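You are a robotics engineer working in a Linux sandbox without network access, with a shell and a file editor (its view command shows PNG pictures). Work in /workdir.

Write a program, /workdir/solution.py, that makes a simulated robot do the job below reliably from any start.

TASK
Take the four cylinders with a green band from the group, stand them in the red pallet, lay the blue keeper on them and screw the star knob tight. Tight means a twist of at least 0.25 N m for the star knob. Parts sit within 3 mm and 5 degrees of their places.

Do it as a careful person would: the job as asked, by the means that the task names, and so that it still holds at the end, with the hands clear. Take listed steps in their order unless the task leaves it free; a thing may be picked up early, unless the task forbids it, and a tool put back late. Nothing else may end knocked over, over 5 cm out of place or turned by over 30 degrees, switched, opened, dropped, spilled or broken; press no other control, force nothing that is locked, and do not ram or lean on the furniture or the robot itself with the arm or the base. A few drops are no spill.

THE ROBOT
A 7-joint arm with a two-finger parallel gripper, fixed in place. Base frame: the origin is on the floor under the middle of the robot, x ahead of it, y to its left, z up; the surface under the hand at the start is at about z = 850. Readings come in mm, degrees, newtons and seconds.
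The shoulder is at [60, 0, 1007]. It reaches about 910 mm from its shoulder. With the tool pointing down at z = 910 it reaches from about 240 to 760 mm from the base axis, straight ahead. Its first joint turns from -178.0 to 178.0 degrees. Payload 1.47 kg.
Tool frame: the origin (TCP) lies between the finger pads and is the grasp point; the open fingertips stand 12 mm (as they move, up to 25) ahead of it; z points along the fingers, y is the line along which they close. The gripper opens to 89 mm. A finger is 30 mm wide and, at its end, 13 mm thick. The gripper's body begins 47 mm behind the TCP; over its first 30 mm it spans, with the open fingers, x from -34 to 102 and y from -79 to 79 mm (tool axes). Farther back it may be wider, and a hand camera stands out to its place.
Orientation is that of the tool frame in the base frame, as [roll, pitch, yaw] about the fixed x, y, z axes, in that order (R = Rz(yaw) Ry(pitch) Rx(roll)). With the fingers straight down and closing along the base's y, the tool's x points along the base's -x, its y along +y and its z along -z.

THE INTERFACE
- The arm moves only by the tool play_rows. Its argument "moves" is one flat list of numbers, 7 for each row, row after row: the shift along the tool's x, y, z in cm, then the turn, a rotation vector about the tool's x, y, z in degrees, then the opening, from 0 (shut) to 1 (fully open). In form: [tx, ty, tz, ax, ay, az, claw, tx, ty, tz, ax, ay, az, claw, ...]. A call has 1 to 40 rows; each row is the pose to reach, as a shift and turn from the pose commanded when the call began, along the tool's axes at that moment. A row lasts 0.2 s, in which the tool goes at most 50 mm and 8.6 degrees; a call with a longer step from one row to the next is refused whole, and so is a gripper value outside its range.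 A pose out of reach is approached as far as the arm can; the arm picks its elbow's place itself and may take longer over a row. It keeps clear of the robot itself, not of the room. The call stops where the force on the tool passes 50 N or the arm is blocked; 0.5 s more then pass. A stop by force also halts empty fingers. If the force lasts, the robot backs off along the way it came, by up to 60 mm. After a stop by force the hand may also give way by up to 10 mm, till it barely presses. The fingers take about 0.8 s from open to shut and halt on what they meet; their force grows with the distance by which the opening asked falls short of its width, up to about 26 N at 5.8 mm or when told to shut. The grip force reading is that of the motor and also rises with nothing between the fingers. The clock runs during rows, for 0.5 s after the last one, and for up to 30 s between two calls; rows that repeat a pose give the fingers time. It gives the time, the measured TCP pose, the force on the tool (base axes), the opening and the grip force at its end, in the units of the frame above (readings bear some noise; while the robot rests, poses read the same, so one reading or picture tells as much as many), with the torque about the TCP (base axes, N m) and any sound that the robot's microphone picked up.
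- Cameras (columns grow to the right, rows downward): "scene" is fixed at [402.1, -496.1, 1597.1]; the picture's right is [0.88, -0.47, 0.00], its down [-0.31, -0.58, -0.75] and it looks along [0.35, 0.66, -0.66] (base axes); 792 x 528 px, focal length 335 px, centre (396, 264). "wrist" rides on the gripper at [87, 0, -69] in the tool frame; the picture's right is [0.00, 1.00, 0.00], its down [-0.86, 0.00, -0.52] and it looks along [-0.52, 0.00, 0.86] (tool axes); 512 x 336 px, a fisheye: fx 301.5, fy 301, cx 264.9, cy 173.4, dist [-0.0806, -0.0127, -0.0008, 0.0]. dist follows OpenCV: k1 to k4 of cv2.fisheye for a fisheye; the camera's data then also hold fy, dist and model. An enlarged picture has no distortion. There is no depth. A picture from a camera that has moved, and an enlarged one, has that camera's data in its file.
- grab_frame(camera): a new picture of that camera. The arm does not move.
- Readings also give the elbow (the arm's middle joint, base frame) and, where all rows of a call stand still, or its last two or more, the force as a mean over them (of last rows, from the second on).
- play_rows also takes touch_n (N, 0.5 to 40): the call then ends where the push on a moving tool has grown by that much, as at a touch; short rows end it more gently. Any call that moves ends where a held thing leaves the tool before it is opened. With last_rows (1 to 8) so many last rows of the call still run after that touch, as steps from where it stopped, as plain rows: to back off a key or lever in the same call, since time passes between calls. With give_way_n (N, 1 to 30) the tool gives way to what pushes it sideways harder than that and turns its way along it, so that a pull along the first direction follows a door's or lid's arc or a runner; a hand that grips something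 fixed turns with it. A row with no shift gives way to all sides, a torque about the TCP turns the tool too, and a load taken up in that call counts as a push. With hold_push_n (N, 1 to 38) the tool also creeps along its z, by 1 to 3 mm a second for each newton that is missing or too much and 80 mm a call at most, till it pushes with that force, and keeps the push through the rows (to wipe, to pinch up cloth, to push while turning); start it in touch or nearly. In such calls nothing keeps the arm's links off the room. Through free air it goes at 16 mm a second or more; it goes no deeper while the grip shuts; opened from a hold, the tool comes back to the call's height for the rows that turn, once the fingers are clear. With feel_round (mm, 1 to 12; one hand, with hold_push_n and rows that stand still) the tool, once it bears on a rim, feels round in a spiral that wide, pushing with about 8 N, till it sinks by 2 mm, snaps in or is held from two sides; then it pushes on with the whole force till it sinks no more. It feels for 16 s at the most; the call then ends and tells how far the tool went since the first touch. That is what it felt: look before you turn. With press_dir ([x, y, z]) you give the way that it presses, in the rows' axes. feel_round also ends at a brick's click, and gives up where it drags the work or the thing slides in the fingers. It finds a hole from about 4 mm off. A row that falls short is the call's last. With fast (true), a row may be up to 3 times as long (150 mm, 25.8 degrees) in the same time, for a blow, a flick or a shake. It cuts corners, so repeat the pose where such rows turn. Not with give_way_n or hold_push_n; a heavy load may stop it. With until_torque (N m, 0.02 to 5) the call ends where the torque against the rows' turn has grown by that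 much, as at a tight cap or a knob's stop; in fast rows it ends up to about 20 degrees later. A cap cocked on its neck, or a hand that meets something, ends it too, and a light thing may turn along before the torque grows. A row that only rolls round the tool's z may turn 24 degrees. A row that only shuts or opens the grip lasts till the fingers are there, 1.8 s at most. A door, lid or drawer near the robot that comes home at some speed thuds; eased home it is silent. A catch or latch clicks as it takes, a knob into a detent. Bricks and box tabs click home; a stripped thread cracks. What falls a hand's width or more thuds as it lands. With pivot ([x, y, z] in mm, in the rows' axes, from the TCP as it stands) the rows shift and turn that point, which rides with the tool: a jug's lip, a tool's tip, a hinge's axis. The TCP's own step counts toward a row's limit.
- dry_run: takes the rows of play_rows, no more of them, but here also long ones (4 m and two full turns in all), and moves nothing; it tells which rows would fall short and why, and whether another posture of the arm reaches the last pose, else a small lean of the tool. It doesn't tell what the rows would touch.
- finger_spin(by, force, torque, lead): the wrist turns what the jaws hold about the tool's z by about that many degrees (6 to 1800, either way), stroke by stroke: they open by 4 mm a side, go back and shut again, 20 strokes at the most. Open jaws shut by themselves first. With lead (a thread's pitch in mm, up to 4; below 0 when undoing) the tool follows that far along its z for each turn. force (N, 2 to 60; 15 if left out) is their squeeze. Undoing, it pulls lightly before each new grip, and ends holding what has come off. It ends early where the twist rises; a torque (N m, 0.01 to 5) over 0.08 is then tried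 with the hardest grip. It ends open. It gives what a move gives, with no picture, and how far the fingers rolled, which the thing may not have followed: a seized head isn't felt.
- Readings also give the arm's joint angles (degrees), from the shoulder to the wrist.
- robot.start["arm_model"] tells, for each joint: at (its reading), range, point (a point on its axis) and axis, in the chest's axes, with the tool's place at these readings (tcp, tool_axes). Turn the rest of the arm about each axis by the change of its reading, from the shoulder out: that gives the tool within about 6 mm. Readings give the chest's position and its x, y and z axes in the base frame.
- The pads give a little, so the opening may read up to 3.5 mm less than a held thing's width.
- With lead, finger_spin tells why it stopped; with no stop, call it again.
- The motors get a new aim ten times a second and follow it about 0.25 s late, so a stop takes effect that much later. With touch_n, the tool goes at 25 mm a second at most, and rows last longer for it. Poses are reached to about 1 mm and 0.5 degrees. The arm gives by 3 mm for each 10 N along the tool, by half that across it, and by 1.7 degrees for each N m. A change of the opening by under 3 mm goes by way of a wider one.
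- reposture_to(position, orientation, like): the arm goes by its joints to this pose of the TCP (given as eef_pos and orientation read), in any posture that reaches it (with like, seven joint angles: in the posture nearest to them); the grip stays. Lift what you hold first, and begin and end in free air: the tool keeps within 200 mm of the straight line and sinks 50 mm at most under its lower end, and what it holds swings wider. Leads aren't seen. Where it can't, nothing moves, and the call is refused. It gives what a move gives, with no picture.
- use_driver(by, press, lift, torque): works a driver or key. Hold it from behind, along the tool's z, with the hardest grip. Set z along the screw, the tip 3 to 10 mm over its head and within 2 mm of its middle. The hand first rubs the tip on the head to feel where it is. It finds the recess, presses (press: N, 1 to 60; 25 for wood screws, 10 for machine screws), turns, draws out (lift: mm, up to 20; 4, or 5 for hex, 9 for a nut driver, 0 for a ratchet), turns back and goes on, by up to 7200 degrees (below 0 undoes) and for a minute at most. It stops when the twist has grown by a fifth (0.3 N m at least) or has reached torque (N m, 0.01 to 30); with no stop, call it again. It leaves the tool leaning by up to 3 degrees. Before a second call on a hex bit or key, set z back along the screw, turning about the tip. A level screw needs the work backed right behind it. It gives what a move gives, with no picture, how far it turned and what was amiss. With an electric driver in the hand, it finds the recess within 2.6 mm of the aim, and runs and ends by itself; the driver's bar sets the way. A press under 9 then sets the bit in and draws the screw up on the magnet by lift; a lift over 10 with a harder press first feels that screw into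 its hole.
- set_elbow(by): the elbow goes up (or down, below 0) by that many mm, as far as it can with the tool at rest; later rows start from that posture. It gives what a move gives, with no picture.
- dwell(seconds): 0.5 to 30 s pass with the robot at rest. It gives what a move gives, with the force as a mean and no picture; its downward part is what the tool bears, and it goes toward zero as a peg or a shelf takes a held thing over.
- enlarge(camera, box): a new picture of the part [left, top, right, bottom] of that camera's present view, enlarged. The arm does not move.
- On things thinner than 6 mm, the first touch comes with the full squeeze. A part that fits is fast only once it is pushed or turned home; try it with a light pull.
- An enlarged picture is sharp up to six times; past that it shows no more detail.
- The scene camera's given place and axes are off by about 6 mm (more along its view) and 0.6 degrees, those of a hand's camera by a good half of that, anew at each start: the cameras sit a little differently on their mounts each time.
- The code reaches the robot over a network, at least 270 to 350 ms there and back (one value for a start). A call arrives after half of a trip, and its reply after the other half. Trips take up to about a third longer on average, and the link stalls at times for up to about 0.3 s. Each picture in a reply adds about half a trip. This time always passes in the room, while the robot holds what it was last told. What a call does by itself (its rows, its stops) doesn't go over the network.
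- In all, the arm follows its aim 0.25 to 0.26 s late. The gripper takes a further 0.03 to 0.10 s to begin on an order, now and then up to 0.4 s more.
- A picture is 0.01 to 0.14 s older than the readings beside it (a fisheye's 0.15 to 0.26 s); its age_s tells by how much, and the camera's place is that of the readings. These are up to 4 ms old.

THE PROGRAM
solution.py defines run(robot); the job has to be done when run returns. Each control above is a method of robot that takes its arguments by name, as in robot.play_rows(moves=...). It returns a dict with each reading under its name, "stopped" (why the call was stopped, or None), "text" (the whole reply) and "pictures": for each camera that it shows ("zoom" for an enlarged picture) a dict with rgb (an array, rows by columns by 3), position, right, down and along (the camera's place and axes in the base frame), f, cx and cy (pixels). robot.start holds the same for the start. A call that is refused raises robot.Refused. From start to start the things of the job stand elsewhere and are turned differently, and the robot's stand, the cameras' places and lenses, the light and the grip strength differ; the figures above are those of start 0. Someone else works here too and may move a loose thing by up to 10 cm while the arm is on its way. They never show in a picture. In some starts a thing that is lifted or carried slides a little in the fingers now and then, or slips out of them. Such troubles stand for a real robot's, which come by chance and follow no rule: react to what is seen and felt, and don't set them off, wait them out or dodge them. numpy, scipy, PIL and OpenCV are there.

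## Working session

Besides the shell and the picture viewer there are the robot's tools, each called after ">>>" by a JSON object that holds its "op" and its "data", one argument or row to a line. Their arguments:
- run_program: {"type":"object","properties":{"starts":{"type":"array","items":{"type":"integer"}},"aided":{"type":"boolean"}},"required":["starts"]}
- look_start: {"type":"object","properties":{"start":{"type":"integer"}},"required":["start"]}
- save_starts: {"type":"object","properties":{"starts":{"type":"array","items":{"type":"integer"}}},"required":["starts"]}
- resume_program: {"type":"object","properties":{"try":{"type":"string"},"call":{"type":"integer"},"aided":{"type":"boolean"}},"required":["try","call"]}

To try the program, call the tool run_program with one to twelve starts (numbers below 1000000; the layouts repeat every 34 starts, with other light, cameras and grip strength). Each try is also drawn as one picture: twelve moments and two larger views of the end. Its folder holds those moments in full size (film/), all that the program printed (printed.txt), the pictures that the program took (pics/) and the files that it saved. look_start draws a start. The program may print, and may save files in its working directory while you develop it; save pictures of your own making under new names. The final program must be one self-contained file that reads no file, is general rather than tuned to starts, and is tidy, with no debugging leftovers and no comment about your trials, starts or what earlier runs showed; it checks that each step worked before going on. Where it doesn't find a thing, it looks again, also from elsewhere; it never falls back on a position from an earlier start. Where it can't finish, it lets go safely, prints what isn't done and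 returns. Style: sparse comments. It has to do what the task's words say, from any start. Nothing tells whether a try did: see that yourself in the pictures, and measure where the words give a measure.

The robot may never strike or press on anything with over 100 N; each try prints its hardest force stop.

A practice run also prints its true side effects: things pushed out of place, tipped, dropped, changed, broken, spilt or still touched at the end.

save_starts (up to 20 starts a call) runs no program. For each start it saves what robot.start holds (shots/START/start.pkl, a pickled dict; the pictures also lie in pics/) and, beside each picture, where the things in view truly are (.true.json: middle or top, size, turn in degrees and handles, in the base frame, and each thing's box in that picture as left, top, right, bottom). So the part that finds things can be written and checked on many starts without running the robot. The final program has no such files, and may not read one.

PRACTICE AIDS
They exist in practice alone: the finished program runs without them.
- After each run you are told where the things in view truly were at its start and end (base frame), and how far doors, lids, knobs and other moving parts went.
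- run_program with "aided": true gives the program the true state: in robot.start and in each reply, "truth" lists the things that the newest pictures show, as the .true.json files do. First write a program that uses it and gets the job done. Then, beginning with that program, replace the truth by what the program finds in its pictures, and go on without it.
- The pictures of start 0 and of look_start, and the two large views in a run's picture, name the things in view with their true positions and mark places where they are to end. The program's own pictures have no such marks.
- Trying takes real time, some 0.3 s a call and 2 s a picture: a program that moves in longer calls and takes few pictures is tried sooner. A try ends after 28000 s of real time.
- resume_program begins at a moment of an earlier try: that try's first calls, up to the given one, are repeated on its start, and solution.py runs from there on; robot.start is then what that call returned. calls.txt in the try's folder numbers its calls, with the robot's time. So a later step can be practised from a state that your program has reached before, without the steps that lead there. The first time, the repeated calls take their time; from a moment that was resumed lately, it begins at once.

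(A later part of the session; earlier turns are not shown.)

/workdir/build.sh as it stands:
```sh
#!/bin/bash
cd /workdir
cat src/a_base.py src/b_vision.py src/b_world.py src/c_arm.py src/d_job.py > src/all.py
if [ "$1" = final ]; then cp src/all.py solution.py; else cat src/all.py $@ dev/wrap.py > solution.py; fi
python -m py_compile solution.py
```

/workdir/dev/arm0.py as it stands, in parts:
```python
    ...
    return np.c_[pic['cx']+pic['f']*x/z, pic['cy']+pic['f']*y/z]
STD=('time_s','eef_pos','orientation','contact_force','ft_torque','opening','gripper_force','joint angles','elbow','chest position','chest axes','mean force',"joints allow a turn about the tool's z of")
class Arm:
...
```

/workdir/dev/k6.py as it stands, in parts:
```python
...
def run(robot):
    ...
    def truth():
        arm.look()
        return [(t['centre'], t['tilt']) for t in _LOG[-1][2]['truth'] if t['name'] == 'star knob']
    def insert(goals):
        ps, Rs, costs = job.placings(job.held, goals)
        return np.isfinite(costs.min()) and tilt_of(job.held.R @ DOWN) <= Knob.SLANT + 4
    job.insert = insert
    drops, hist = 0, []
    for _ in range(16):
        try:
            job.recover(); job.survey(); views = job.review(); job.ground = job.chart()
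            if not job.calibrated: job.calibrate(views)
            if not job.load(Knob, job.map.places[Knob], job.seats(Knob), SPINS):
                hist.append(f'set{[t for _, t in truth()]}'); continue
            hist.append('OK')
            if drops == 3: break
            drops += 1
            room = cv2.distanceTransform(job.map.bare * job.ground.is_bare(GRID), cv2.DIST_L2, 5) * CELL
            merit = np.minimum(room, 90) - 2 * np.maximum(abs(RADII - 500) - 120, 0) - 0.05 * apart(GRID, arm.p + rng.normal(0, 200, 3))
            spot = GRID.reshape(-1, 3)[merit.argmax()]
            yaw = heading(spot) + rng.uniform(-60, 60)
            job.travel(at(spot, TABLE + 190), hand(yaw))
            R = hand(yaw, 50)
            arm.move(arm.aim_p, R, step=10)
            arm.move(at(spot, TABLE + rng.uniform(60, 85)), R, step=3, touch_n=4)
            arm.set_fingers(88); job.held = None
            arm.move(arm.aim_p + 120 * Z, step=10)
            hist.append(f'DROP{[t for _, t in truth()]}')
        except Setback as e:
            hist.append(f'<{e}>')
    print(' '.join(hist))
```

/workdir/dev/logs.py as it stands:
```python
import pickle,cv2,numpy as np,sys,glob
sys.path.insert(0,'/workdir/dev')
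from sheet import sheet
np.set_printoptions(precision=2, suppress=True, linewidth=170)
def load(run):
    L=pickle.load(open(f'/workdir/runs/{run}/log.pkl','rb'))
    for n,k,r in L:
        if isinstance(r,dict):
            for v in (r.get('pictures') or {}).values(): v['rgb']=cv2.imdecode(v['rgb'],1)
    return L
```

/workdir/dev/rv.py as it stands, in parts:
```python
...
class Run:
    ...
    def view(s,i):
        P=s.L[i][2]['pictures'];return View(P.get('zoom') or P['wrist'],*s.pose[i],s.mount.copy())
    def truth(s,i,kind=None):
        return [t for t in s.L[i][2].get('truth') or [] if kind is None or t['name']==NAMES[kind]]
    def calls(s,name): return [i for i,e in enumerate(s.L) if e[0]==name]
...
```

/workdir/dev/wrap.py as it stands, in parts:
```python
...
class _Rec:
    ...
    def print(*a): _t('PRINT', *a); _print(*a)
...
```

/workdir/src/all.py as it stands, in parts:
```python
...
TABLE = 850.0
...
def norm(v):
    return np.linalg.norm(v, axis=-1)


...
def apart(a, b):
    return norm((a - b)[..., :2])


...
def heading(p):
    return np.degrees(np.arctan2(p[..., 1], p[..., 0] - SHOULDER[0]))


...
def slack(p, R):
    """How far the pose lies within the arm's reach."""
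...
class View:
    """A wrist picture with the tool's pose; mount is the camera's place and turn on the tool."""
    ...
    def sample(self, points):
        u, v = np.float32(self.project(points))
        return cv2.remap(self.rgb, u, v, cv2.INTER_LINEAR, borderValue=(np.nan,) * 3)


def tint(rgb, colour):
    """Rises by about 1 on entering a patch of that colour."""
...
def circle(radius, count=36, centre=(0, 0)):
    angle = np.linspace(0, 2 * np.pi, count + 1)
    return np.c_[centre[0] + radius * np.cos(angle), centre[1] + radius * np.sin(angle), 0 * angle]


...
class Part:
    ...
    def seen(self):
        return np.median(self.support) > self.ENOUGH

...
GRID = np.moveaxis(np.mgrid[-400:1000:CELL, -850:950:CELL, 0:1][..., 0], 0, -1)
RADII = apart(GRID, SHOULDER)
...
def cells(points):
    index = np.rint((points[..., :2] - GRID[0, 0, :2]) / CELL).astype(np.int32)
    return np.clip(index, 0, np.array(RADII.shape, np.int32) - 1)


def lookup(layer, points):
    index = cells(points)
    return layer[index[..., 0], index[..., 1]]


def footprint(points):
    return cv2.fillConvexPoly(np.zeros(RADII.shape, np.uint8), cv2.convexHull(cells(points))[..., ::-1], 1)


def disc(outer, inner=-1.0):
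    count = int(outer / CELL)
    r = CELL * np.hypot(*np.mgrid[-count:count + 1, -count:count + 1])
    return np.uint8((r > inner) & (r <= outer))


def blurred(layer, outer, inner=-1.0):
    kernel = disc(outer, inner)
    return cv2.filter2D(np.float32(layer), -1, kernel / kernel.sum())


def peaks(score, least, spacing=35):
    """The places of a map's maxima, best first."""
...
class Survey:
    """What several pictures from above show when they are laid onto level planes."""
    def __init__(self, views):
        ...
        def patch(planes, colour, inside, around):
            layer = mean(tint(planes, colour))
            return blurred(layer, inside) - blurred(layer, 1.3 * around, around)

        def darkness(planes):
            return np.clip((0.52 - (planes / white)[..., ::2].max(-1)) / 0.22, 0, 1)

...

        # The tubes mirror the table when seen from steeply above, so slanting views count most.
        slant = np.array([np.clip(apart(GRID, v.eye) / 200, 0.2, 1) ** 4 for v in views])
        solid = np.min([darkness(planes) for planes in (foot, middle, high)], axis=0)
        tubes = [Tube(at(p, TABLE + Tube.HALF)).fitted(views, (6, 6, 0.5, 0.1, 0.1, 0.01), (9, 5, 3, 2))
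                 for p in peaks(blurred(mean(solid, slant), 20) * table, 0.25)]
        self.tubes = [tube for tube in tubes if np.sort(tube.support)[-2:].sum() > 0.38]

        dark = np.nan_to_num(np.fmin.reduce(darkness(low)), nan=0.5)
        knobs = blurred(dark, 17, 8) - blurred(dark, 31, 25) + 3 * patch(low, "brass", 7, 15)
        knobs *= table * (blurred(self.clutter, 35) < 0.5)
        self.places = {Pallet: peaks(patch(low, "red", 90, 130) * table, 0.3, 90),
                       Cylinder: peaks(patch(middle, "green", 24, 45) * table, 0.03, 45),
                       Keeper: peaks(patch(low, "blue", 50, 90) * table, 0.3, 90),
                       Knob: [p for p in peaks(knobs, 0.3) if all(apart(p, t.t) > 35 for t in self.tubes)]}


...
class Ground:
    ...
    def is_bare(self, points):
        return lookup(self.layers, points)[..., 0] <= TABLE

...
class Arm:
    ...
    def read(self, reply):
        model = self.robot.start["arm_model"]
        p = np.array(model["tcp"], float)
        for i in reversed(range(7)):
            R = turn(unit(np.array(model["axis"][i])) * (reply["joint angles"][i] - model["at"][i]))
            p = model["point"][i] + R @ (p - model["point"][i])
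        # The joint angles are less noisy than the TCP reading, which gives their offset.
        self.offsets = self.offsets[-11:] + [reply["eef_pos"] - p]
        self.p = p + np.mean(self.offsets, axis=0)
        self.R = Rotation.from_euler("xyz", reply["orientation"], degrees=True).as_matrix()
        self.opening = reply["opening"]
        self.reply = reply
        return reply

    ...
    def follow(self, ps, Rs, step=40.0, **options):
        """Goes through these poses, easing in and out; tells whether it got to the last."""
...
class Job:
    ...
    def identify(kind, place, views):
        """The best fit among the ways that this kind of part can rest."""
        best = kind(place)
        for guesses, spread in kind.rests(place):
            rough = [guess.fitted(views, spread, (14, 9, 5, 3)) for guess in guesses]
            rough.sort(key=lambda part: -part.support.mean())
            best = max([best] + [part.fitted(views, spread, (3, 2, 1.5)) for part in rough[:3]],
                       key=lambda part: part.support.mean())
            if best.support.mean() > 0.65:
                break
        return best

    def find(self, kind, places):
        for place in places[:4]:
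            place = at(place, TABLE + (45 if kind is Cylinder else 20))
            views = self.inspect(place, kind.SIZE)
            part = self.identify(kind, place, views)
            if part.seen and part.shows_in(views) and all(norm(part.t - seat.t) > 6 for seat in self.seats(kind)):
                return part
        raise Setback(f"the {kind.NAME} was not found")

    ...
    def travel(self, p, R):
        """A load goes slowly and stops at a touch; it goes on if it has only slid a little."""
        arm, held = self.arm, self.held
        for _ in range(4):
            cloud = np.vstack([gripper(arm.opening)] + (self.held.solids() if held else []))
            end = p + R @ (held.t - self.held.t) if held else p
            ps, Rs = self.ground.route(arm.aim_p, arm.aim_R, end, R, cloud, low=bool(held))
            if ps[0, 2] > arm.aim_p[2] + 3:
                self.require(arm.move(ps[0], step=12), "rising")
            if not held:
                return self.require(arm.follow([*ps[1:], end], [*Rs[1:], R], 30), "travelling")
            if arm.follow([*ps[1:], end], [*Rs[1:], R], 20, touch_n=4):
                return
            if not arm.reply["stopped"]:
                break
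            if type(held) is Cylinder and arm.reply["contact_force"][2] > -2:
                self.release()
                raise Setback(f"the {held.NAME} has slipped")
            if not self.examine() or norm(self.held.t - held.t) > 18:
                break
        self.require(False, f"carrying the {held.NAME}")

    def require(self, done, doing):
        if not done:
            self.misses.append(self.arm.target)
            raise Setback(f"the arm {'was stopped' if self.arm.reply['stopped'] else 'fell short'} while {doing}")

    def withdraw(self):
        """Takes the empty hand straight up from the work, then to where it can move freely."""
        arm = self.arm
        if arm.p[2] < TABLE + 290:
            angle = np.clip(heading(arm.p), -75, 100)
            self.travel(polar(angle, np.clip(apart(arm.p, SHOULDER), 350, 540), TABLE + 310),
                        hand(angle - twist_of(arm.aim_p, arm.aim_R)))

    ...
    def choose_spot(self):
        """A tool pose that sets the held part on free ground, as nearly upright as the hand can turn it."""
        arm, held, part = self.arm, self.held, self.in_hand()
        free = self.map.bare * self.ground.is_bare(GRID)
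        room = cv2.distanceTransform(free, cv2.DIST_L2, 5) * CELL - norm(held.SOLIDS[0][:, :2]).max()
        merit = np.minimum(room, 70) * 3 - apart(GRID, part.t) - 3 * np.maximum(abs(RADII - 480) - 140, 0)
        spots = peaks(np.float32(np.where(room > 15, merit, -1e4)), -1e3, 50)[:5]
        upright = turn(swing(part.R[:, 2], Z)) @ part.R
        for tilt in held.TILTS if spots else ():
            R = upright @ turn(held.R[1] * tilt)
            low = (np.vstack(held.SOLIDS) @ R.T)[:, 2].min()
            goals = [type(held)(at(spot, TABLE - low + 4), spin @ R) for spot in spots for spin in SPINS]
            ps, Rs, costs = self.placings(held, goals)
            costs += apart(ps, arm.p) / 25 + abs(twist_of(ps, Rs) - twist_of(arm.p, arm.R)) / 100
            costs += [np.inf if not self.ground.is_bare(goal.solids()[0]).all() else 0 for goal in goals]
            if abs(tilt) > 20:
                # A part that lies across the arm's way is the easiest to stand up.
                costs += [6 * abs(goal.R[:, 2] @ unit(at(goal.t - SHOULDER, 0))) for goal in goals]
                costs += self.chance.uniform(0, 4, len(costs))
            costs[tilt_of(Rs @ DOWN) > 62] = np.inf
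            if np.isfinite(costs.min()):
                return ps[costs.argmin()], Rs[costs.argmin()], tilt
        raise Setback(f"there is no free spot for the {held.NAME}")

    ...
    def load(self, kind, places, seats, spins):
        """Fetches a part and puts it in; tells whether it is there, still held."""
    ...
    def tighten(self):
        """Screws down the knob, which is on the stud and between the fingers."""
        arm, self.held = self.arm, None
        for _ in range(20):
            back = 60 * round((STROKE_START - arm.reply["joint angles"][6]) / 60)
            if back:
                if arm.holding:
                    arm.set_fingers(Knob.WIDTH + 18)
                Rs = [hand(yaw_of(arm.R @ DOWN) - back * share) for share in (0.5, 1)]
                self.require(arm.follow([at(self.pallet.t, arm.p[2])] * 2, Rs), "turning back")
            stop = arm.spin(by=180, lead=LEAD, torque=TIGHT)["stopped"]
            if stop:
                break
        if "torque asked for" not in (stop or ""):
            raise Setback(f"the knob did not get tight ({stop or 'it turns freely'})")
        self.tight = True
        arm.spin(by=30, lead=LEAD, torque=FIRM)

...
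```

```bash
cd /workdir/dev && cat > t12.py <<'E'
from rv import *
import pickle,sys,glob,os
from multiprocessing import Pool
np.set_printoptions(precision=2,suppress=True,linewidth=170)
def surveys(r):
    g=r.calls('grab_frame'); groups=[]
    for i in g:
        if r.L[i-1][0]!='reposture_to': continue
        if groups and i-groups[-1][-1]<=5: groups[-1].append(i)
        else: groups.append([i])
    return [x[-7:] for x in groups if len(x)>=7]
def knob_truth(r,ids):
    T=[t for i in ids for t in r.truth(i,Knob)]
    return T[-1] if T else None
def one(n):
    r=Run(n);out=[];last=None
    for ids in surveys(r):
        t=knob_truth(r,ids)
        if t is None: out.append((n,ids[0],None)); continue
        S=Survey([r.view(i) for i in ids]); P=S.places[Knob]
        d=[apart(p,np.array(t['centre'])) for p in P]
        k=int(np.argmin(d)) if d and min(d)<25 else -1
        out.append((n,ids[0],t['centre'],t['tilt'],k,len(P),round(min(d)) if d else None))
    return out
if __name__=='__main__':
    names=[os.path.basename(p) for p in sorted(glob.glob('/workdir/runs/039_*'))]
    with Pool(4) as P:
        for o in P.map(one,names):
            prev=None
            for e in o:
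                if e[2] is None: print('  ',e[1],'not in view',end=''); continue
                if e[2]!=prev: print('\n',e[0],e[2],'tilt',e[3],'rank/n/d:',end=' ')
                print(f'{e[4]}/{e[5]}/{e[6]}',end=' '); prev=e[2]
E
time python t12.py
```

```text
 039_start1 [587.0, 293.0, 865.0] tilt 0 rank/n/d: 0/8/4 
 039_start1 [335.0, 318.0, 865.0] tilt 180 rank/n/d: 2/15/3 
 039_start1 [164.0, 496.0, 870.0] tilt 90 rank/n/d: 0/12/16 
 039_start1 [211.0, 490.0, 865.0] tilt 180 rank/n/d: 6/16/5 4/17/5 6/15/6 6/14/5 6/16/9 4/11/7 2/9/5 
 039_start1 [122.0, 483.0, 870.0] tilt 90 rank/n/d: 1/16/16 
 039_start1 [33.0, 510.0, 866.0] tilt 60 rank/n/d: 0/17/12 
 039_start1 [-30.0, 558.0, 866.0] tilt 60 rank/n/d: 0/18/13 
 039_start1 [92.0, 563.0, 865.0] tilt 0 rank/n/d: 0/9/3 
 039_start1 [-25.0, 556.0, 865.0] tilt 180 rank/n/d: 1/15/8 
 039_start13 [574.0, -8.0, 865.0] tilt 0 rank/n/d: 0/13/1 
 039_start13 [635.0, -15.0, 865.0] tilt 180 rank/n/d: 4/13/6 5/12/8 4/14/6 4/14/7 5/14/6 5/15/5 5/13/6 4/16/6 6/14/6 5/15/8 3/13/6 
 039_start13 [574.0, -139.0, 870.0] tilt 90 rank/n/d: 4/14/9 6/16/6 5/16/7 4/14/9 
 039_start18 [592.0, 294.0, 865.0] tilt 0 rank/n/d: 0/13/3 
 039_start18 [589.0, -114.0, 865.0] tilt 180 rank/n/d: 2/12/4 
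 039_start18 [658.0, -115.0, 870.0] tilt 90 rank/n/d: 2/13/3 
 039_start18 [683.0, -62.0, 865.0] tilt 0 rank/n/d: 0/15/5 
 039_start18 [664.0, -138.0, 865.0] tilt 0 rank/n/d: 0/11/4 
 039_start18 [216.0, 420.0, 870.0] tilt 90 rank/n/d: 2/14/6 8/12/3 2/11/3 2/12/9 7/14/10 2/12/5 2/13/8 9/11/8 3/12/3 -1/12/224 11/13/3 
 039_start21 [501.0, -340.0, 869.0] tilt 0 rank/n/d: 0/15/3 
 039_start21 [310.0, -499.0, 866.0] tilt 60 rank/n/d: 0/14/13 
 039_start21 [312.0, -518.0, 866.0] tilt 60 rank/n/d: 0/13/13 
 039_start21 [412.0, -444.0, 865.0] tilt 180 rank/n/d: 2/9/2 
 039_start21 [566.0, 194.0, 865.0] tilt 180 rank/n/d: 3/18/7 
 039_start21 [487.0, 246.0, 870.0] tilt 90 rank/n/d: 1/16/15 
 039_start21 [474.0, 342.0, 866.0] tilt 60 rank/n/d: 0/11/11 
 039_start21 [447.0, 445.0, 865.0] tilt 0 rank/n/d: 0/10/3 
 039_start26 [578.0, 138.0, 865.0] tilt 0 rank/n/d: 0/7/2 
 039_start26 [537.0, 62.0, 866.0] tilt 60 rank/n/d: 0/13/12 
 039_start26 [637.0, 81.0, 865.0] tilt 0 rank/n/d: 0/7/3 
 039_start26 [599.0, 52.0, 865.0] tilt 0 rank/n/d: 0/14/1 
 039_start26 [162.0, 553.0, 866.0] tilt 60 rank/n/d: 0/13/12 
 039_start26 [245.0, 593.0, 865.0] tilt 0 rank/n/d: 0/11/2 
 039_start30 [492.0, 178.0, 869.0] tilt 0 rank/n/d: 0/18/1 
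 039_start30 [481.0, -110.0, 865.0] tilt 180 rank/n/d: 2/20/3 
 039_start30 [13.0, 448.0, 865.0] tilt 180 rank/n/d: 2/21/7 
 039_start30 [-95.0, 544.0, 865.0] tilt 180 rank/n/d: 12/20/15 14/22/13 8/25/15 7/18/11 8/21/13 9/20/13 7/19/13 9/21/13 5/15/10 6/18/13 12/21/11 4/23/8 11/25/19 
 039_start4 [634.0, 220.0, 865.0] tilt 0 rank/n/d: 0/12/3 
 039_start4 [627.0, 100.0, 865.0] tilt 180 rank/n/d: 15/16/8 14/15/9 11/14/8 9/11/8 11/12/9 11/15/9 12/15/8 11/15/8 13/16/8 9/10/9 9/11/8 10/12/8 11/13/8 10/13/8 10/12/9 
 039_start9 [392.0, 405.0, 865.0] tilt 0 rank/n/d: 0/15/3 
 039_start9 [438.0, 231.0, 870.0] tilt 90 rank/n/d: 4/16/16 2/17/5 
 039_start9 [440.0, 338.0, 865.0] tilt 0 rank/n/d: 0/16/3 
 039_start9 [113.0, 304.0, 865.0] tilt 180 rank/n/d: 2/14/6 
real	6m25.723s
user	11m27.174s
sys	0m58.110s
```

```bash
cd /workdir/dev && nproc && cat > t13.py <<'E'
from t12 import *
def one(n):
    r=Run(n);out=[];seen={}
    for ids in surveys(r):
        t=knob_truth(r,ids)
        if t is None: continue
        key=tuple(t['centre']); seen[key]=seen.get(key,0)+1
        if seen[key]>(3 if t['tilt']>5 else 1): continue
        vs=[r.view(i) for i in ids]
        out.append((n,ids[0],t,[({**v.picture,'rgb':np.uint8(v.picture['rgb'])},v.p,v.R,v.mount) for v in vs]))
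    return out
if __name__=='__main__':
    names=[os.path.basename(p) for p in sorted(glob.glob('/workdir/runs/039_*'))]
    D=sum(map(one,names),[])
    pickle.dump(D,open('knobsurv.pkl','wb')); print(len(D))
E
python t13.py && cat > t14.py <<'E'
from t12 import *
D=pickle.load(open('knobsurv.pkl','rb'))
def layers(views):
    foot, low = (np.array([v.sample(GRID + (TABLE + z) * Z) for v in views]) for z in (6, 24))
    white = np.array([np.nanpercentile(plane[RADII < 800], 85, axis=0) for plane in low])[:, None, None]
    return foot/white,low/white
ims=[]
for want in (('039_start4',627),('039_start13',574,-139),('039_start18',216),('039_start30',-95)):
    e=[e for e in D if e[0]==want[0] and e[2]['centre'][:len(want)-1]==list(want[1:])][0]
    vs=[View(*a) for a in e[3]]; S=Survey(vs); foot,low=layers(vs)
    im=np.uint8(np.clip(np.nan_to_num(np.fmax.reduce(low))*220,0,255))[...,::-1].copy()
    for i,p in enumerate(S.places[Knob]):
        c=cells(p)[::-1]; cv2.circle(im,tuple(map(int,c)),14,(0,0,255),1); cv2.putText(im,str(i),(int(c[0])+12,int(c[1])),0,.5,(0,0,255),1)
    c=cells(np.array(e[2]['centre']))[::-1]; cv2.circle(im,tuple(map(int,c)),18,(0,200,0),1)
    ims.append(im[60:540,130:])
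cv2.imwrite('o.png',np.vstack([np.hstack(ims[:2]),np.hstack(ims[2:])]))
E
python t14.py
```

```text
2
55
```

View /workdir/dev/o.png

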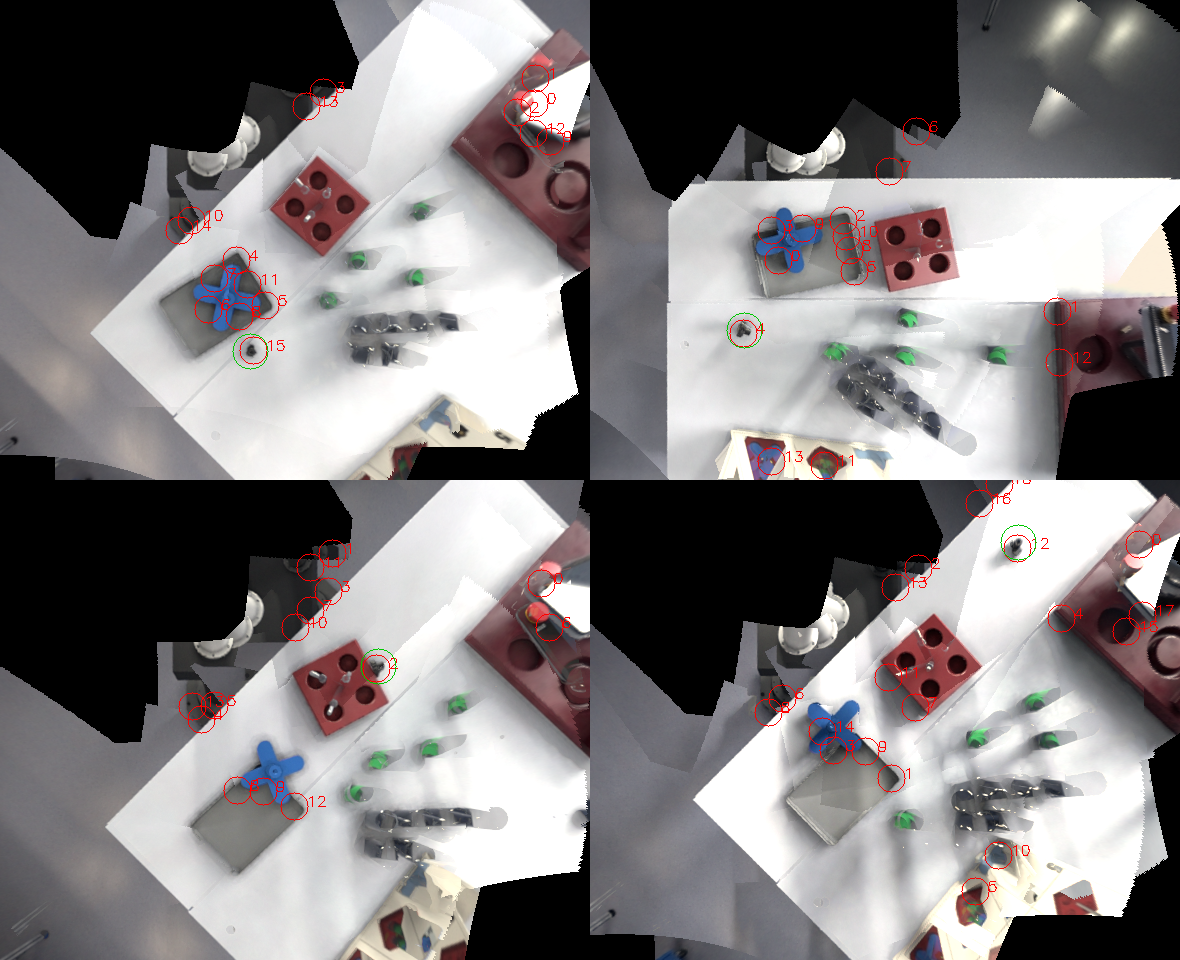

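```bash
cd /workdir/dev && grep -nE "choose_grasp|identify Knob" ../runs/039_start9/trace.txt | tail -2 | cut -c1-170; python - <<'E'
from rv import *
np.set_printoptions(precision=1,suppress=True,linewidth=170)
r=Run('039_start9'); n=len(r.L)
for j in range(n-17,n-8):
    nm,k,rep=r.L[j]
    if not isinstance(rep,dict): print(j,nm,rep); continue
    p,R=r.pose[j]
    print(j,nm,len(k.get('moves',[]))//7,p,'z',R[:,2],'slack %.0f'%slack(p,R),rep['joint angles'],rep['elbow'],'|',rep['text'].split('chest axes')[-1].split('\n',1)[-1][:260].replace('\n',' '))
print(r.L[0][2]['arm_model']['range'])
r=Run('039_start1'); n=len(r.L)
for j in range(n-5,n):
    nm,k,rep=r.L[j]; p,R=r.pose[j]
    print(j,nm,len(k.get('moves',[]))//7,p,'z',R[:,2],'slack %.0f head %.0f'%(slack(p,R),heading(p)),rep['joint angles'])
E
```

```text
57:#268 identify Knob [113.4 305.4 879.5] tilt 175.8 sup [0.72 0.97 0.76] err [ 0.3  0.3 -0.6] yaw 23.2 ttilt 180
59:#268 choose_grasp [102. 302. 890.] r 305 twist 66 lean 59Traceback (most recent call last):
  File "<stdin>", line 8, in <module>
KeyError: 'joint angles'
```

```bash
cd /workdir/dev && python - <<'E'
from rv import *
np.set_printoptions(precision=1,suppress=True,linewidth=170)
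r=Run('039_start9'); n=len(r.L)
for j in range(265,275):
    nm,k,rep=r.L[j]
    if not isinstance(rep,dict): print(j,nm,rep); continue
    if 'joint angles' not in rep: continue
    p,R=r.pose[j]
    print(j,nm,len(k.get('moves',[]))//7,p,'z',R[:,2],'slack %.0f'%slack(p,R),rep['joint angles'],rep['elbow'],'|',rep['text'].split('chest axes')[-1].split('\n',1)[-1][:330].replace('\n',' '))
print(r.L[0][2]['arm_model']['range'])
r=Run('039_start1'); n=len(r.L)
for j in range(n-5,n):
    nm,k,rep=r.L[j]; p,R=r.pose[j]
    print(j,nm,len(k.get('moves',[]))//7,p,'z',R[:,2],'slack %.0f head %.0f'%(slack(p,R),heading(p)),rep.get('joint angles'))
E
```

```text
266 reposture_to 0 [  65.6  324.2 1230.5] z [ 0.   0.3 -1. ] slack 86 [85.0, -34.1, 2.2, 107.9, 1.8, 91.2, -1.7] [46.1, -119.7, 1279.8] | : [[1.0, 0.0, 0.0], [0.0, 1.0, 0.0], [0.0, 0.0, 1.0]]
267 reposture_to 0 [ 257.   363.2 1234.2] z [ 0.1  0.2 -1. ] slack 113 [61.6, -15.5, 0.0, 91.9, -0.1, 91.5, 0.0] [44.9, -25.0, 1300.9] | : [[1.0, 0.0, 0.0], [0.0, 1.0, 0.0], [0.0, 0.0, 1.0]]
269 play_rows 4 [ 257.5  362.9 1234.2] z [ 0.1  0.2 -1. ] slack 113 [61.5, -15.5, 0.0, 91.9, -0.1, 91.5, 0.0] [44.9, -25.0, 1300.9] | : [[1.0, 0.0, 0.0], [0.0, 1.0, 0.0], [0.0, 0.0, 1.0]]
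270 play_rows 22 [ 123.   315.1 1038.5] z [ 0.7  0.2 -0.6] slack 116 [142.1, -38.1, -21.9, 146.1, -59.2, 95.3, 112.6] [184.2, -72.8, 1270.6] | : [[1.0, 0.0, 0.0], [0.0, 1.0, 0.0], [0.0, 0.0, 1.0]]
271 play_rows 15 [ 121.   315.6 1132.5] z [ 0.7  0.2 -0.6] slack 116 [175.4, -49.1, -34.0, 130.6, -66.7, 125.6, 113.0] [254.9, 11.6, 1231.2] | : [[1.0, 0.0, 0.0], [0.0, 1.0, 0.0], [0.0, 0.0, 1.0]]
272 play_rows 7 [ 120.9  315.1 1133.2] z [ 0.7  0.2 -0.6] slack 116 [175.3, -48.9, -33.9, 130.5, -66.6, 125.7, 112.9] [253.4, 15.6, 1233.6] | : [[1.0, 0.0, 0.0], [0.0, 1.0, 0.0], [0.0, 0.0, 1.0]]
273 play_rows 7 [ 121.   315.2 1133.1] z [ 0.7  0.2 -0.6] slack 116 [175.3, -48.9, -33.9, 130.5, -66.6, 125.7, 112.9] [253.4, 15.6, 1233.6] | : [[1.0, 0.0, 0.0], [0.0, 1.0, 0.0], [0.0, 0.0, 1.0]]
274 play_rows 7 [ 121.1  315.4 1133. ] z [ 0.7  0.2 -0.6] slack 116 [175.3, -48.9, -33.9, 130.5, -66.6, 125.7, 112.9] [253.4, 15.6, 1233.6] | : [[1.0, 0.0, 0.0], [0.0, 1.0, 0.0], [0.0, 0.0, 1.0]]
[[-175.0, 175.0], [-116.0, 118.0], [-175.0, 175.0], [-3.0, 181.0], [-175.0, 175.0], [-95.0, 178.0], [-175.0, 175.0]]
724 play_rows 4 [-36.2 553.5 889.3] z [ 0.9  0.1 -0.5] slack 107 head 100 [91.0, 48.0, 42.9, 84.6, -74.5, 106.6, 139.6]
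725 play_rows 9 [-35.6 554.3 914.9] z [ 0.9  0.1 -0.5] slack 106 head 100 [90.0, 46.4, 44.9, 83.9, -74.7, 108.6, 137.6]
726 enlarge 0 [-35.6 554.3 914.9] z [ 0.9  0.1 -0.5] slack 106 head 100 None
727 play_rows 7 [-36.  553.8 933.6] z [ 0.9  0.1 -0.5] slack 104 head 100 [90.0, 44.7, 45.2, 83.4, -74.0, 109.4, 136.0]
728 enlarge 0 [-36.  553.8 933.6] z [ 0.9  0.1 -0.5] slack 104 head 100 None
```

```bash
cd /workdir/dev && cat > t15.py <<'E'
from t12 import *
# cache the layers that the knob score is made from
def lay(views):
    S=Survey(views)
    planes=[np.array([v.sample(GRID + (TABLE + z) * Z) for v in views]) for z in (6, 24)]
    white = np.array([np.nanpercentile(plane[RADII < 800], 85, axis=0) for plane in planes[1]])[:, None, None]
    dk=lambda p: np.clip((0.52 - (p / white)[..., ::2].max(-1)) / 0.22, 0, 1)
    mean=lambda l: np.nansum(l,0)/(np.isfinite(l).sum(0)+1e-3)
    table = footprint(GRID[cv2.erode(S.bare, disc(20)) > 0]) * (abs(RADII - 550) < 330)
    h=lambda a: np.float16(a)
    return dict(foot=h(np.fmin.reduce(dk(planes[0]))),low=h(np.fmin.reduce(dk(planes[1]))),mfoot=h(mean(dk(planes[0]))),mlow=h(mean(dk(planes[1]))),
        brass=h(mean(tint(planes[1],'brass'))),bare=S.bare,clutter=S.clutter,table=np.uint8(table),tubes=[t.t for t in S.tubes],old=S.places[Knob])
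def a(e):
    return e[0],e[2]['centre'],e[2]['tilt'],lay([View(*x) for x in e[3]])
def b(n):
    r=Run(n); ids=surveys(r)[0]; L=lay([r.view(i) for i in ids])
    return n,L['old'][0].tolist(),0,L
if __name__=='__main__':
    D=pickle.load(open('knobsurv.pkl','rb'))
    names=[os.path.basename(p) for p in sorted(glob.glob('/workdir/runs/03[014]_*'))]
    with Pool(2) as P: out=P.map(a,D)+P.map(b,names)
    pickle.dump(out,open('knoblay.pkl','wb')); print(len(out))
E
time python t15.py 2>&1 | tail -3
```

```text
91
real	9m25.258s
user	16m15.391s
sys	1m4.541s
```

```bash
cd /workdir/dev && cat > t16.py <<'E'
from t12 import *
D=pickle.load(open('knoblay.pkl','rb'))
def old(L):
    dark=np.nan_to_num(L['low'],nan=.5)
    return blurred(dark,17,8)-blurred(dark,31,25)+3*(blurred(L['brass'],7)-blurred(L['brass'],19.5,15))
def mk(r=14,ring=(36,28),wb=1.0,mode='max',brass='dark'):
    def f(L):
        dark=np.nan_to_num({'max':np.fmax(L['low'],L['foot']),'mean':np.fmax(L['mlow'],L['mfoot'])}[mode],nan=.5)
        core=blurred(dark,r)
        br=3*(blurred(L['brass'],7)-blurred(L['brass'],19.5,15))
        return core*(1+wb*blurred(L['bare'],ring[0]+8,ring[1]+4)+(br if brass=='dark' else 0))-blurred(dark,*ring)+(br if brass!='dark' else 0)
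    return f
def ev(f,show=False):
    ranks=[];ns=[];sc=[]
    for n,c,tilt,L in D:
        L={k:(np.float32(v) if isinstance(v,np.ndarray) else v) for k,v in L.items()}
        s=f(L)*L['table']*(blurred(L['clutter'],35)<.5)
        P=[p for p in peaks(np.float32(s),.3) if all(apart(p,t)>35 for t in L['tubes'])]
        d=[apart(p,np.array(c)) for p in P]; k=int(np.argmin(d)) if d and min(d)<22 else 99
        ranks.append((tilt>5,k)); ns.append(len(P))
        if show and k>0: print(n,c,tilt,k,round(min(d)),[round(float(lookup(s,p)),2) for p in P[:k+1][:6]])
    R=np.array(ranks); u=R[R[:,0]==0,1]; t=R[R[:,0]==1,1]
    return f'upright not first {(u>0).sum()}/{len(u)}; tipped first {(t==0).sum()} top4 {(t<4).sum()} missing {(t==99).sum()} of {len(t)}; n {np.mean(ns):.1f}'
if __name__=='__main__':
    print('old',ev(old))
    for kw in (dict(),dict(mode='mean'),dict(brass='add'),dict(mode='mean',wb=2),dict(wb=2),dict(mode='mean',brass='add')):
        print(kw,ev(mk(**kw)))
E
time python t16.py
```

```text
old upright not first 0/52; tipped first 8 top4 22 missing 0 of 39; n 13.0
{} upright not first 0/52; tipped first 35 top4 37 missing 1 of 39; n 19.1
{'mode': 'mean'} upright not first 0/52; tipped first 36 top4 39 missing 0 of 39; n 38.9
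{'brass': 'add'} upright not first 0/52; tipped first 35 top4 38 missing 0 of 39; n 19.4
{'mode': 'mean', 'wb': 2} upright not first 0/52; tipped first 38 top4 39 missing 0 of 39; n 47.2
{'wb': 2} upright not first 3/52; tipped first 37 top4 37 missing 0 of 39; n 20.9
{'mode': 'mean', 'brass': 'add'} upright not first 0/52; tipped first 36 top4 39 missing 0 of 39; n 39.0
real	1m42.156s
user	1m40.903s
sys	0m0.648s
```

```bash
cd /workdir/dev && cat > t17.py <<'E'
from t16 import *
for kw in (dict(mode='mean',wb=1.5,brass='add'),dict(mode='mean',wb=2,brass='add'),dict(mode='mean',wb=2)):
    f=mk(**kw); M=[]
    for n,c,tilt,L in D:
        L={k:(np.float32(v) if isinstance(v,np.ndarray) else v) for k,v in L.items()}
        s=f(L)*L['table']*(blurred(L['clutter'],35)<.5)
        P=[p for p in peaks(np.float32(s),.3) if all(apart(p,t)>35 for t in L['tubes'])]
        d=np.array([apart(p,np.array(c)) for p in P]); k=int(d.argmin()); sc=[float(lookup(s,p)) for p in P]
        M.append((tilt>5,k,d[k],sc[k],max(x for i,x in enumerate(sc) if i!=k)))
    M=np.array(M); u=M[M[:,0]==0]; t=M[M[:,0]==1]
    print(kw,'\n upright score',np.sort(u[:,3])[:4],'margin',np.sort(u[:,3]-u[:,4])[:4],'d',u[:,2].max().round(1),'\n tipped score',np.sort(t[:,3])[:5],'ranks',np.sort(t[:,1])[-4:],'d',np.sort(t[:,2])[-4:],'others',np.sort(M[:,4])[-3:])
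E
python t17.py
```

```text
{'mode': 'mean', 'wb': 1.5, 'brass': 'add'} 
 upright score [2.44 2.55 2.58 2.64] margin [0.59 0.82 0.84 1.05] d 4.5 
 tipped score [1.46 1.61 1.63 1.77 2.04] ranks [0. 0. 1. 1.] d [12.54 12.85 13.2  13.34] others [1.99 2.03 2.16]
{'mode': 'mean', 'wb': 2, 'brass': 'add'} 
 upright score [2.48 2.55 2.58 2.64] margin [0.48 0.58 0.76 0.78] d 4.5 
 tipped score [1.67 1.84 1.87 2.07 2.31] ranks [0. 0. 0. 1.] d [12.26 12.54 12.85 13.2 ] others [2.12 2.16 2.28]
{'mode': 'mean', 'wb': 2} 
 upright score [2.29 2.37 2.39 2.4 ] margin [0.4  0.54 0.58 0.63] d 4.5 
 tipped score [1.59 1.67 1.84 1.87 2.07] ranks [0. 0. 0. 1.] d [11.85 12.01 12.26 12.85] others [1.92 1.94 1.98]
```

```bash
cd /workdir && python - <<'E'
import glob
def sub(a,b):
    fs=[f for f in glob.glob('src/[a-d]_*.py') if a in open(f).read()]; assert len(fs)==1,(a,fs)
    s=open(fs[0]).read(); assert s.count(a)==1; open(fs[0],'w').write(s.replace(a,b))
sub('''        dark = np.nan_to_num(np.fmin.reduce(darkness(low)), nan=0.5)
        knobs = blurred(dark, 17, 8) - blurred(dark, 31, 25) + 3 * patch(low, "brass", 7, 15)
        knobs *= table * (blurred(self.clutter, 35) < 0.5)
''','''        # A knob that has tipped over hides its brass dot; it is then a dark spot on the bare table.
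        dark = np.maximum(mean(darkness(foot)), mean(darkness(low)))
        knobs = blurred(dark, 14) * (1 + 1.5 * blurred(self.bare, 44, 32)) - blurred(dark, 36, 28)
        knobs = (knobs + 3 * patch(low, "brass", 7, 15)) * table * (blurred(self.clutter, 35) < 0.5)
''')
sub('''            rough.sort(key=lambda part: -part.support.mean())
''','''            rough = sorted((part for part in rough if part.t[2] > TABLE - 8), key=lambda part: -part.support.mean())
''')
sub('''        for place in places[:4]:
''','''        for place in places[:4 + 2 * self.stalls]:
''')
sub('''        free = self.map.bare * self.ground.is_bare(GRID)
''','''        free = self.map.bare * self.ground.is_bare(GRID) * (abs(heading(GRID) - min(self.middle, 35)) < 55)
''')
sub('''        arm = self.arm
        if arm.p[2] < TABLE + 290:
            angle = np.clip(heading(arm.p), -75, 100)
''','''        arm = self.arm
        if arm.p[2] < TABLE + (230 if arm.hindered else 290):
            angle = np.clip(heading(arm.p), -75, 100)
''')
E
grep -n "hindered\|HINDERED" src/*.py | grep -v all.py
```

```text
src/c_arm.py:5:HINDERED = ("out of reach", "leant on")
src/c_arm.py:69:            if reply["stopped"] or norm(self.p - p) > 12 or any(sign in reply["text"] for sign in HINDERED):
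src/d_job.py:184:        if arm.p[2] < TABLE + (230 if arm.hindered else 290):
```

```bash
cd /workdir && python - <<'E'
import glob
def sub(a,b):
    fs=[f for f in glob.glob('src/[a-d]_*.py') if a in open(f).read()]; assert len(fs)==1,(a,fs)
    s=open(fs[0]).read(); assert s.count(a)==1; open(fs[0],'w').write(s.replace(a,b))
sub('TABLE + (230 if arm.hindered else 290):','TABLE + 290:')
sub('''            if not held:
                return self.require(arm.follow([*ps[1:], end], [*Rs[1:], R], 30), "travelling")
''','''            if not held:
                return self.travel_empty([*ps, end], [*Rs, R])
''')
sub('''    def require(self, done, doing):
''','''    def travel_empty(self, ps, Rs):
        """If the arm is hindered on its way down, it goes back up the way that it came."""
        arm = self.arm
        try:
            self.require(arm.follow(ps[1:], Rs[1:], 30), "travelling")
        except Setback:
            if ps[0][2] > arm.p[2]:
                reached = norm(ps - arm.p).argmin()
                arm.follow(ps[reached::-1], Rs[reached::-1], 20)
            raise

    def require(self, done, doing):
''')
E
python - <<'E'
s=open('/workdir/dev/k6.py').read()
s=s.replace("range(16)","range(20)").replace("        except Setback as e:\n            hist.append(f'<{e}>')","        except Setback as e:\n            hist.append(f'<{e}>'); job.stalls += 1\n            if job.stalls == 7: break")
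s=s.replace("hist.append(f'set{[t for _, t in truth()]}'); continue","hist.append(f'set{[t for _, t in truth()]}'); job.stalls = 0; continue").replace("hist.append('OK')","hist.append(f'OK{[t for _, t in truth()]}'); job.stalls = 0")
open('/workdir/dev/k6.py','w').write(s)
E
./build.sh dev/k6.py; awk 'length>116' src/all.py
```

```text
(no output)
```

>>> {"op": "run_program", "data": {
  "starts": [1,4,9,13,21,30],
  "aided": true
}}

```text
start 1: the program ran to its end; ended at 800 s after 365 calls; force stops 0; side effects: pal tray is still touched; picture: runs/040_start1/film.png
truly, at the start (base frame, mm): transfer pallet middle [193.0, 303.0, 936.0], turned 124.0 degrees; banded cylinder middle [199.0, 616.0, 909.0], turned 163.0 degrees; banded cylinder middle [308.0, 452.0, 909.0], turned 119.0 degrees; banded cylinder middle [549.0, 353.0, 909.0], turned -140.0 degrees; banded cylinder middle [387.0, 568.0, 909.0], turned 128.0 degrees; keeper cross middle [468.0, 29.0, 873.0], turned 78.0 degrees; star knob middle [587.0, 293.0, 865.0], turned -169.0 degrees; black cylinder middle [490.0, 443.0, 909.0], turned 66.0 degrees; black cylinder middle [488.0, 517.0, 909.0], turned 29.0 degrees
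truly, at the end (base frame, mm): transfer pallet middle [193.0, 303.0, 936.0], turned 124.0 degrees; banded cylinder middle [199.0, 616.0, 909.0], turned 163.0 degrees; banded cylinder middle [308.0, 452.0, 909.0], turned 119.0 degrees; banded cylinder middle [549.0, 353.0, 909.0], turned -140.0 degrees; banded cylinder middle [387.0, 568.0, 909.0], turned 128.0 degrees; keeper cross middle [468.0, 29.0, 873.0], turned 78.0 degrees; star knob middle [377.0, 248.0, 870.0], turned -172.0 degrees; keeper tray middle [489.0, 121.0, 857.0], turned -34.0 degrees; black cylinder middle [490.0, 443.0, 909.0], turned 66.0 degrees; black cylinder middle [564.0, 443.0, 909.0], turned 103.0 degrees; black cylinder middle [488.0, 517.0, 909.0], turned 29.0 degrees; black cylinder middle [560.0, 517.0, 909.0], turned 140.0 degrees; black cylinder middle [484.0, 590.0, 909.0], turned -8.0 degrees; black cylinder middle [484.0, 666.0, 909.0], turned -45.0 degrees
OK[0] DROP[180] set[90] <the arm was stopped while reaching for the star knob> <the arm was stopped while reaching for the star knob> <the arm was stopped while reaching for the star knob> <the arm was stopped while reaching for the star knob> <the arm was stopped while reaching for the star knob> <the arm was stopped while reaching for the star knob> <the arm was stopped while reaching for the star knob>

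start 4: the program ran to its end; ended at 255 s after 117 calls; force stops 0; side effects: pal knob is still touched; picture: runs/040_start4/film.png
truly, at the start (base frame, mm): transfer pallet middle [264.0, 272.0, 936.0], turned 138.0 degrees; banded cylinder middle [443.0, 509.0, 909.0], turned -70.0 degrees; banded cylinder middle [500.0, 293.0, 909.0], turned 99.0 degrees; banded cylinder middle [399.0, 366.0, 909.0], turned -48.0 degrees; banded cylinder middle [278.0, 523.0, 909.0], turned -47.0 degrees; keeper cross middle [492.0, 41.0, 874.0], turned -57.0 degrees; star knob middle [634.0, 220.0, 865.0], turned -112.0 degrees; keeper tray middle [510.0, 11.0, 857.0], turned -57.0 degrees
truly, at the end (base frame, mm): transfer pallet middle [264.0, 272.0, 936.0], turned 138.0 degrees; banded cylinder middle [443.0, 509.0, 909.0], turned -70.0 degrees; banded cylinder middle [500.0, 293.0, 909.0], turned 99.0 degrees; banded cylinder middle [399.0, 366.0, 909.0], turned -48.0 degrees; banded cylinder middle [278.0, 523.0, 909.0], turned -47.0 degrees; keeper cross middle [492.0, 41.0, 874.0], turned -57.0 degrees; star knob middle [618.0, 91.0, 1011.0], turned 24.0 degrees; keeper tray middle [510.0, 11.0, 857.0], turned -57.0 degrees; black cylinder middle [634.0, 372.0, 909.0], turned 103.0 degrees; black cylinder middle [561.0, 372.0, 909.0], turned 66.0 degrees; black cylinder middle [631.0, 446.0, 909.0], turned 140.0 degrees; black cylinder middle [559.0, 446.0, 909.0], turned 29.0 degrees
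OK[0] DROP[180] <there is no free spot for the star knob> <there is no free spot for the star knob> <there is no free spot for the star knob> <there is no free spot for the star knob> <there is no free spot for the star knob> <there is no free spot for the star knob> <there is no free spot for the star knob>

start 9: the program ran to its end; ended at 304 s after 149 calls; force stops 0; side effects: pal knob is still touched; picture: runs/040_start9/film.png
truly, at the start (base frame, mm): transfer pallet middle [271.0, 243.0, 936.0], turned -45.0 degrees; banded cylinder middle [236.0, 599.0, 909.0], turned -110.0 degrees; banded cylinder middle [282.0, 443.0, 909.0], turned -104.0 degrees; banded cylinder middle [613.0, 256.0, 909.0], turned 147.0 degrees; banded cylinder middle [332.0, 533.0, 909.0], turned -128.0 degrees; keeper cross middle [499.0, 79.0, 874.0], turned -57.0 degrees; star knob middle [392.0, 405.0, 865.0], turned -130.0 degrees; black cylinder middle [525.0, 407.0, 909.0], turned 66.0 degrees; black cylinder middle [523.0, 481.0, 909.0], turned 29.0 degrees; black cylinder middle [520.0, 554.0, 909.0], turned -8.0 degrees; black cylinder middle [599.0, 407.0, 909.0], turned 103.0 degrees; black cylinder middle [596.0, 482.0, 909.0], turned 140.0 degrees; black cylinder middle [519.0, 630.0, 909.0], turned -45.0 degrees
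truly, at the end (base frame, mm): transfer pallet middle [271.0, 243.0, 936.0], turned -45.0 degrees; banded cylinder middle [236.0, 599.0, 909.0], turned -110.0 degrees; banded cylinder middle [282.0, 443.0, 909.0], turned -104.0 degrees; banded cylinder middle [332.0, 533.0, 909.0], turned -128.0 degrees; keeper cross middle [499.0, 79.0, 874.0], turned -57.0 degrees; star knob middle [338.0, 381.0, 969.0], turned -2.0 degrees; black cylinder middle [525.0, 407.0, 909.0], turned 66.0 degrees; black cylinder middle [523.0, 481.0, 909.0], turned 29.0 degrees; black cylinder middle [520.0, 554.0, 909.0], turned -8.0 degrees; black cylinder middle [599.0, 407.0, 909.0], turned 103.0 degrees; black cylinder middle [596.0, 482.0, 909.0], turned 140.0 degrees; black cylinder middle [519.0, 630.0, 909.0], turned -45.0 degrees; keeper tray middle [518.0, 49.0, 857.0], turned -57.0 degrees
OK[0] <the arm was stopped while rising> <the arm was stopped while lifting> <there is no free spot for the star knob> <there is no free spot for the star knob> <there is no free spot for the star knob> <there is no free spot for the star knob> <there is no free spot for the star knob>

start 13: the program ran to its end; ended at 1024 s after 464 calls; force stops 0; side effects: pal knob is still touched; picture: runs/040_start13/film.png
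truly, at the start (base frame, mm): transfer pallet middle [373.0, 291.0, 936.0], turned -168.0 degrees; banded cylinder middle [636.0, 489.0, 909.0], turned 95.0 degrees; banded cylinder middle [625.0, 89.0, 909.0], turned 76.0 degrees; banded cylinder middle [545.0, 268.0, 909.0], turned 61.0 degrees; banded cylinder middle [636.0, 262.0, 909.0], turned 91.0 degrees; keeper cross middle [349.0, -25.0, 874.0], turned -121.0 degrees; star knob middle [574.0, -8.0, 865.0], turned 153.0 degrees; black cylinder middle [660.0, 167.0, 909.0], turned 21.0 degrees; keeper tray middle [386.0, 18.0, 857.0], turned -78.0 degrees; black cylinder middle [710.0, 220.0, 909.0], turned -16.0 degrees; black cylinder middle [712.0, 114.0, 909.0], turned 58.0 degrees; black cylinder middle [759.0, 274.0, 909.0], turned -53.0 degrees
truly, at the end (base frame, mm): transfer pallet middle [373.0, 291.0, 936.0], turned -168.0 degrees; banded cylinder middle [636.0, 489.0, 909.0], turned 95.0 degrees; banded cylinder middle [625.0, 89.0, 909.0], turned 76.0 degrees; banded cylinder middle [545.0, 268.0, 909.0], turned 61.0 degrees; banded cylinder middle [636.0, 262.0, 909.0], turned 91.0 degrees; keeper cross middle [349.0, -25.0, 874.0], turned -121.0 degrees; star knob middle [643.0, -211.0, 891.0], turned 38.0 degrees; black cylinder middle [712.0, 114.0, 909.0], turned 58.0 degrees; keeper tray middle [386.0, 18.0, 857.0], turned -78.0 degrees; black cylinder middle [660.0, 167.0, 909.0], turned 21.0 degrees; leaflet middle [954.0, 26.0, 983.0], turned -97.0 degrees; black cylinder middle [762.0, 169.0, 909.0], turned 95.0 degrees; black cylinder middle [710.0, 220.0, 909.0], turned -16.0 degrees
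OK[1] DROP[180] set[90] set[0] <the star knob is no longer where it was> OK[0] DROP[180] set[90] set[0] OK[1] DROP[60] set[0] OK[1]

start 21: the program ran to its end; ended at 820 s after 407 calls; force stops 0; side effects: pal knob is still touched; picture: runs/040_start21/film.png
truly, at the start (base frame, mm): transfer pallet middle [408.0, 66.0, 936.0], turned 56.0 degrees; banded cylinder middle [643.0, 247.0, 909.0], turned -161.0 degrees; banded cylinder middle [596.0, 69.0, 909.0], turned -149.0 degrees; banded cylinder middle [620.0, -13.0, 909.0], turned 158.0 degrees; banded cylinder middle [670.0, 148.0, 909.0], turned -22.0 degrees; keeper cross middle [634.0, -240.0, 871.0], turned 81.0 degrees; star knob middle [501.0, -340.0, 869.0], turned 14.0 degrees; keeper tray middle [476.0, -230.0, 857.0], turned -90.0 degrees
truly, at the end (base frame, mm): transfer pallet middle [408.0, 66.0, 936.0], turned 56.0 degrees; banded cylinder middle [643.0, 247.0, 909.0], turned -161.0 degrees; banded cylinder middle [596.0, 69.0, 909.0], turned -149.0 degrees; banded cylinder middle [620.0, -13.0, 909.0], turned 158.0 degrees; banded cylinder middle [670.0, 148.0, 909.0], turned -22.0 degrees; keeper cross middle [634.0, -241.0, 871.0], turned 81.0 degrees; star knob middle [382.0, -521.0, 990.0], turned -65.0 degrees; keeper tray middle [476.0, -230.0, 857.0], turned -90.0 degrees
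OK[0] DROP[180] <the star knob was not found> <the star knob was not found> <the star knob was not found> OK[180] DROP[180] <the star knob has left the fingers> <there is no free spot for the star knob> <there is no free spot for the star knob> <there is no free spot for the star knob> <there is no free spot for the star knob> <there is no free spot for the star knob> <there is no free spot for the star knob>

start 30: the program ran to its end; ended at 643 s after 278 calls; force stops 0; side effects: pal knob is still touched; picture: runs/040_start30/film.png
truly, at the start (base frame, mm): transfer pallet middle [208.0, 327.0, 936.0], turned 42.0 degrees; banded cylinder middle [398.0, 616.0, 909.0], turned 25.0 degrees; banded cylinder middle [595.0, 257.0, 909.0], turned 25.0 degrees; banded cylinder middle [304.0, 582.0, 909.0], turned -168.0 degrees; banded cylinder middle [395.0, 438.0, 909.0], turned 145.0 degrees; keeper cross middle [362.0, 84.0, 872.0], turned 93.0 degrees; star knob middle [492.0, 178.0, 869.0], turned -142.0 degrees; keeper tray middle [519.0, 110.0, 857.0], turned -46.0 degrees
truly, at the end (base frame, mm): transfer pallet middle [208.0, 327.0, 936.0], turned 42.0 degrees; banded cylinder middle [398.0, 616.0, 909.0], turned 25.0 degrees; banded cylinder middle [595.0, 257.0, 909.0], turned 25.0 degrees; banded cylinder middle [304.0, 582.0, 909.0], turned -168.0 degrees; banded cylinder middle [395.0, 438.0, 909.0], turned 145.0 degrees; keeper cross middle [362.0, 84.0, 872.0], turned 93.0 degrees; star knob middle [219.0, 521.0, 989.0], turned -85.0 degrees; black cylinder middle [520.0, 554.0, 909.0], turned -8.0 degrees; black cylinder middle [523.0, 481.0, 909.0], turned 29.0 degrees; black cylinder middle [519.0,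 630.0, 909.0], turned -45.0 degrees; black cylinder middle [525.0, 408.0, 909.0], turned 66.0 degrees; black cylinder middle [596.0, 482.0, 909.0], turned 140.0 degrees; black cylinder middle [599.0, 407.0, 909.0], turned 103.0 degrees
OK[0] DROP[60] OK[60] DROP[180] <the arm fell short while travelling> set[90] <the star knob has left the fingers> <there is no free spot for the star knob> <there is no free spot for the star knob> <there is no free spot for the star knob> <there is no free spot for the star knob> <there is no free spot for the star knob> <there is no free spot for the star knob>
```

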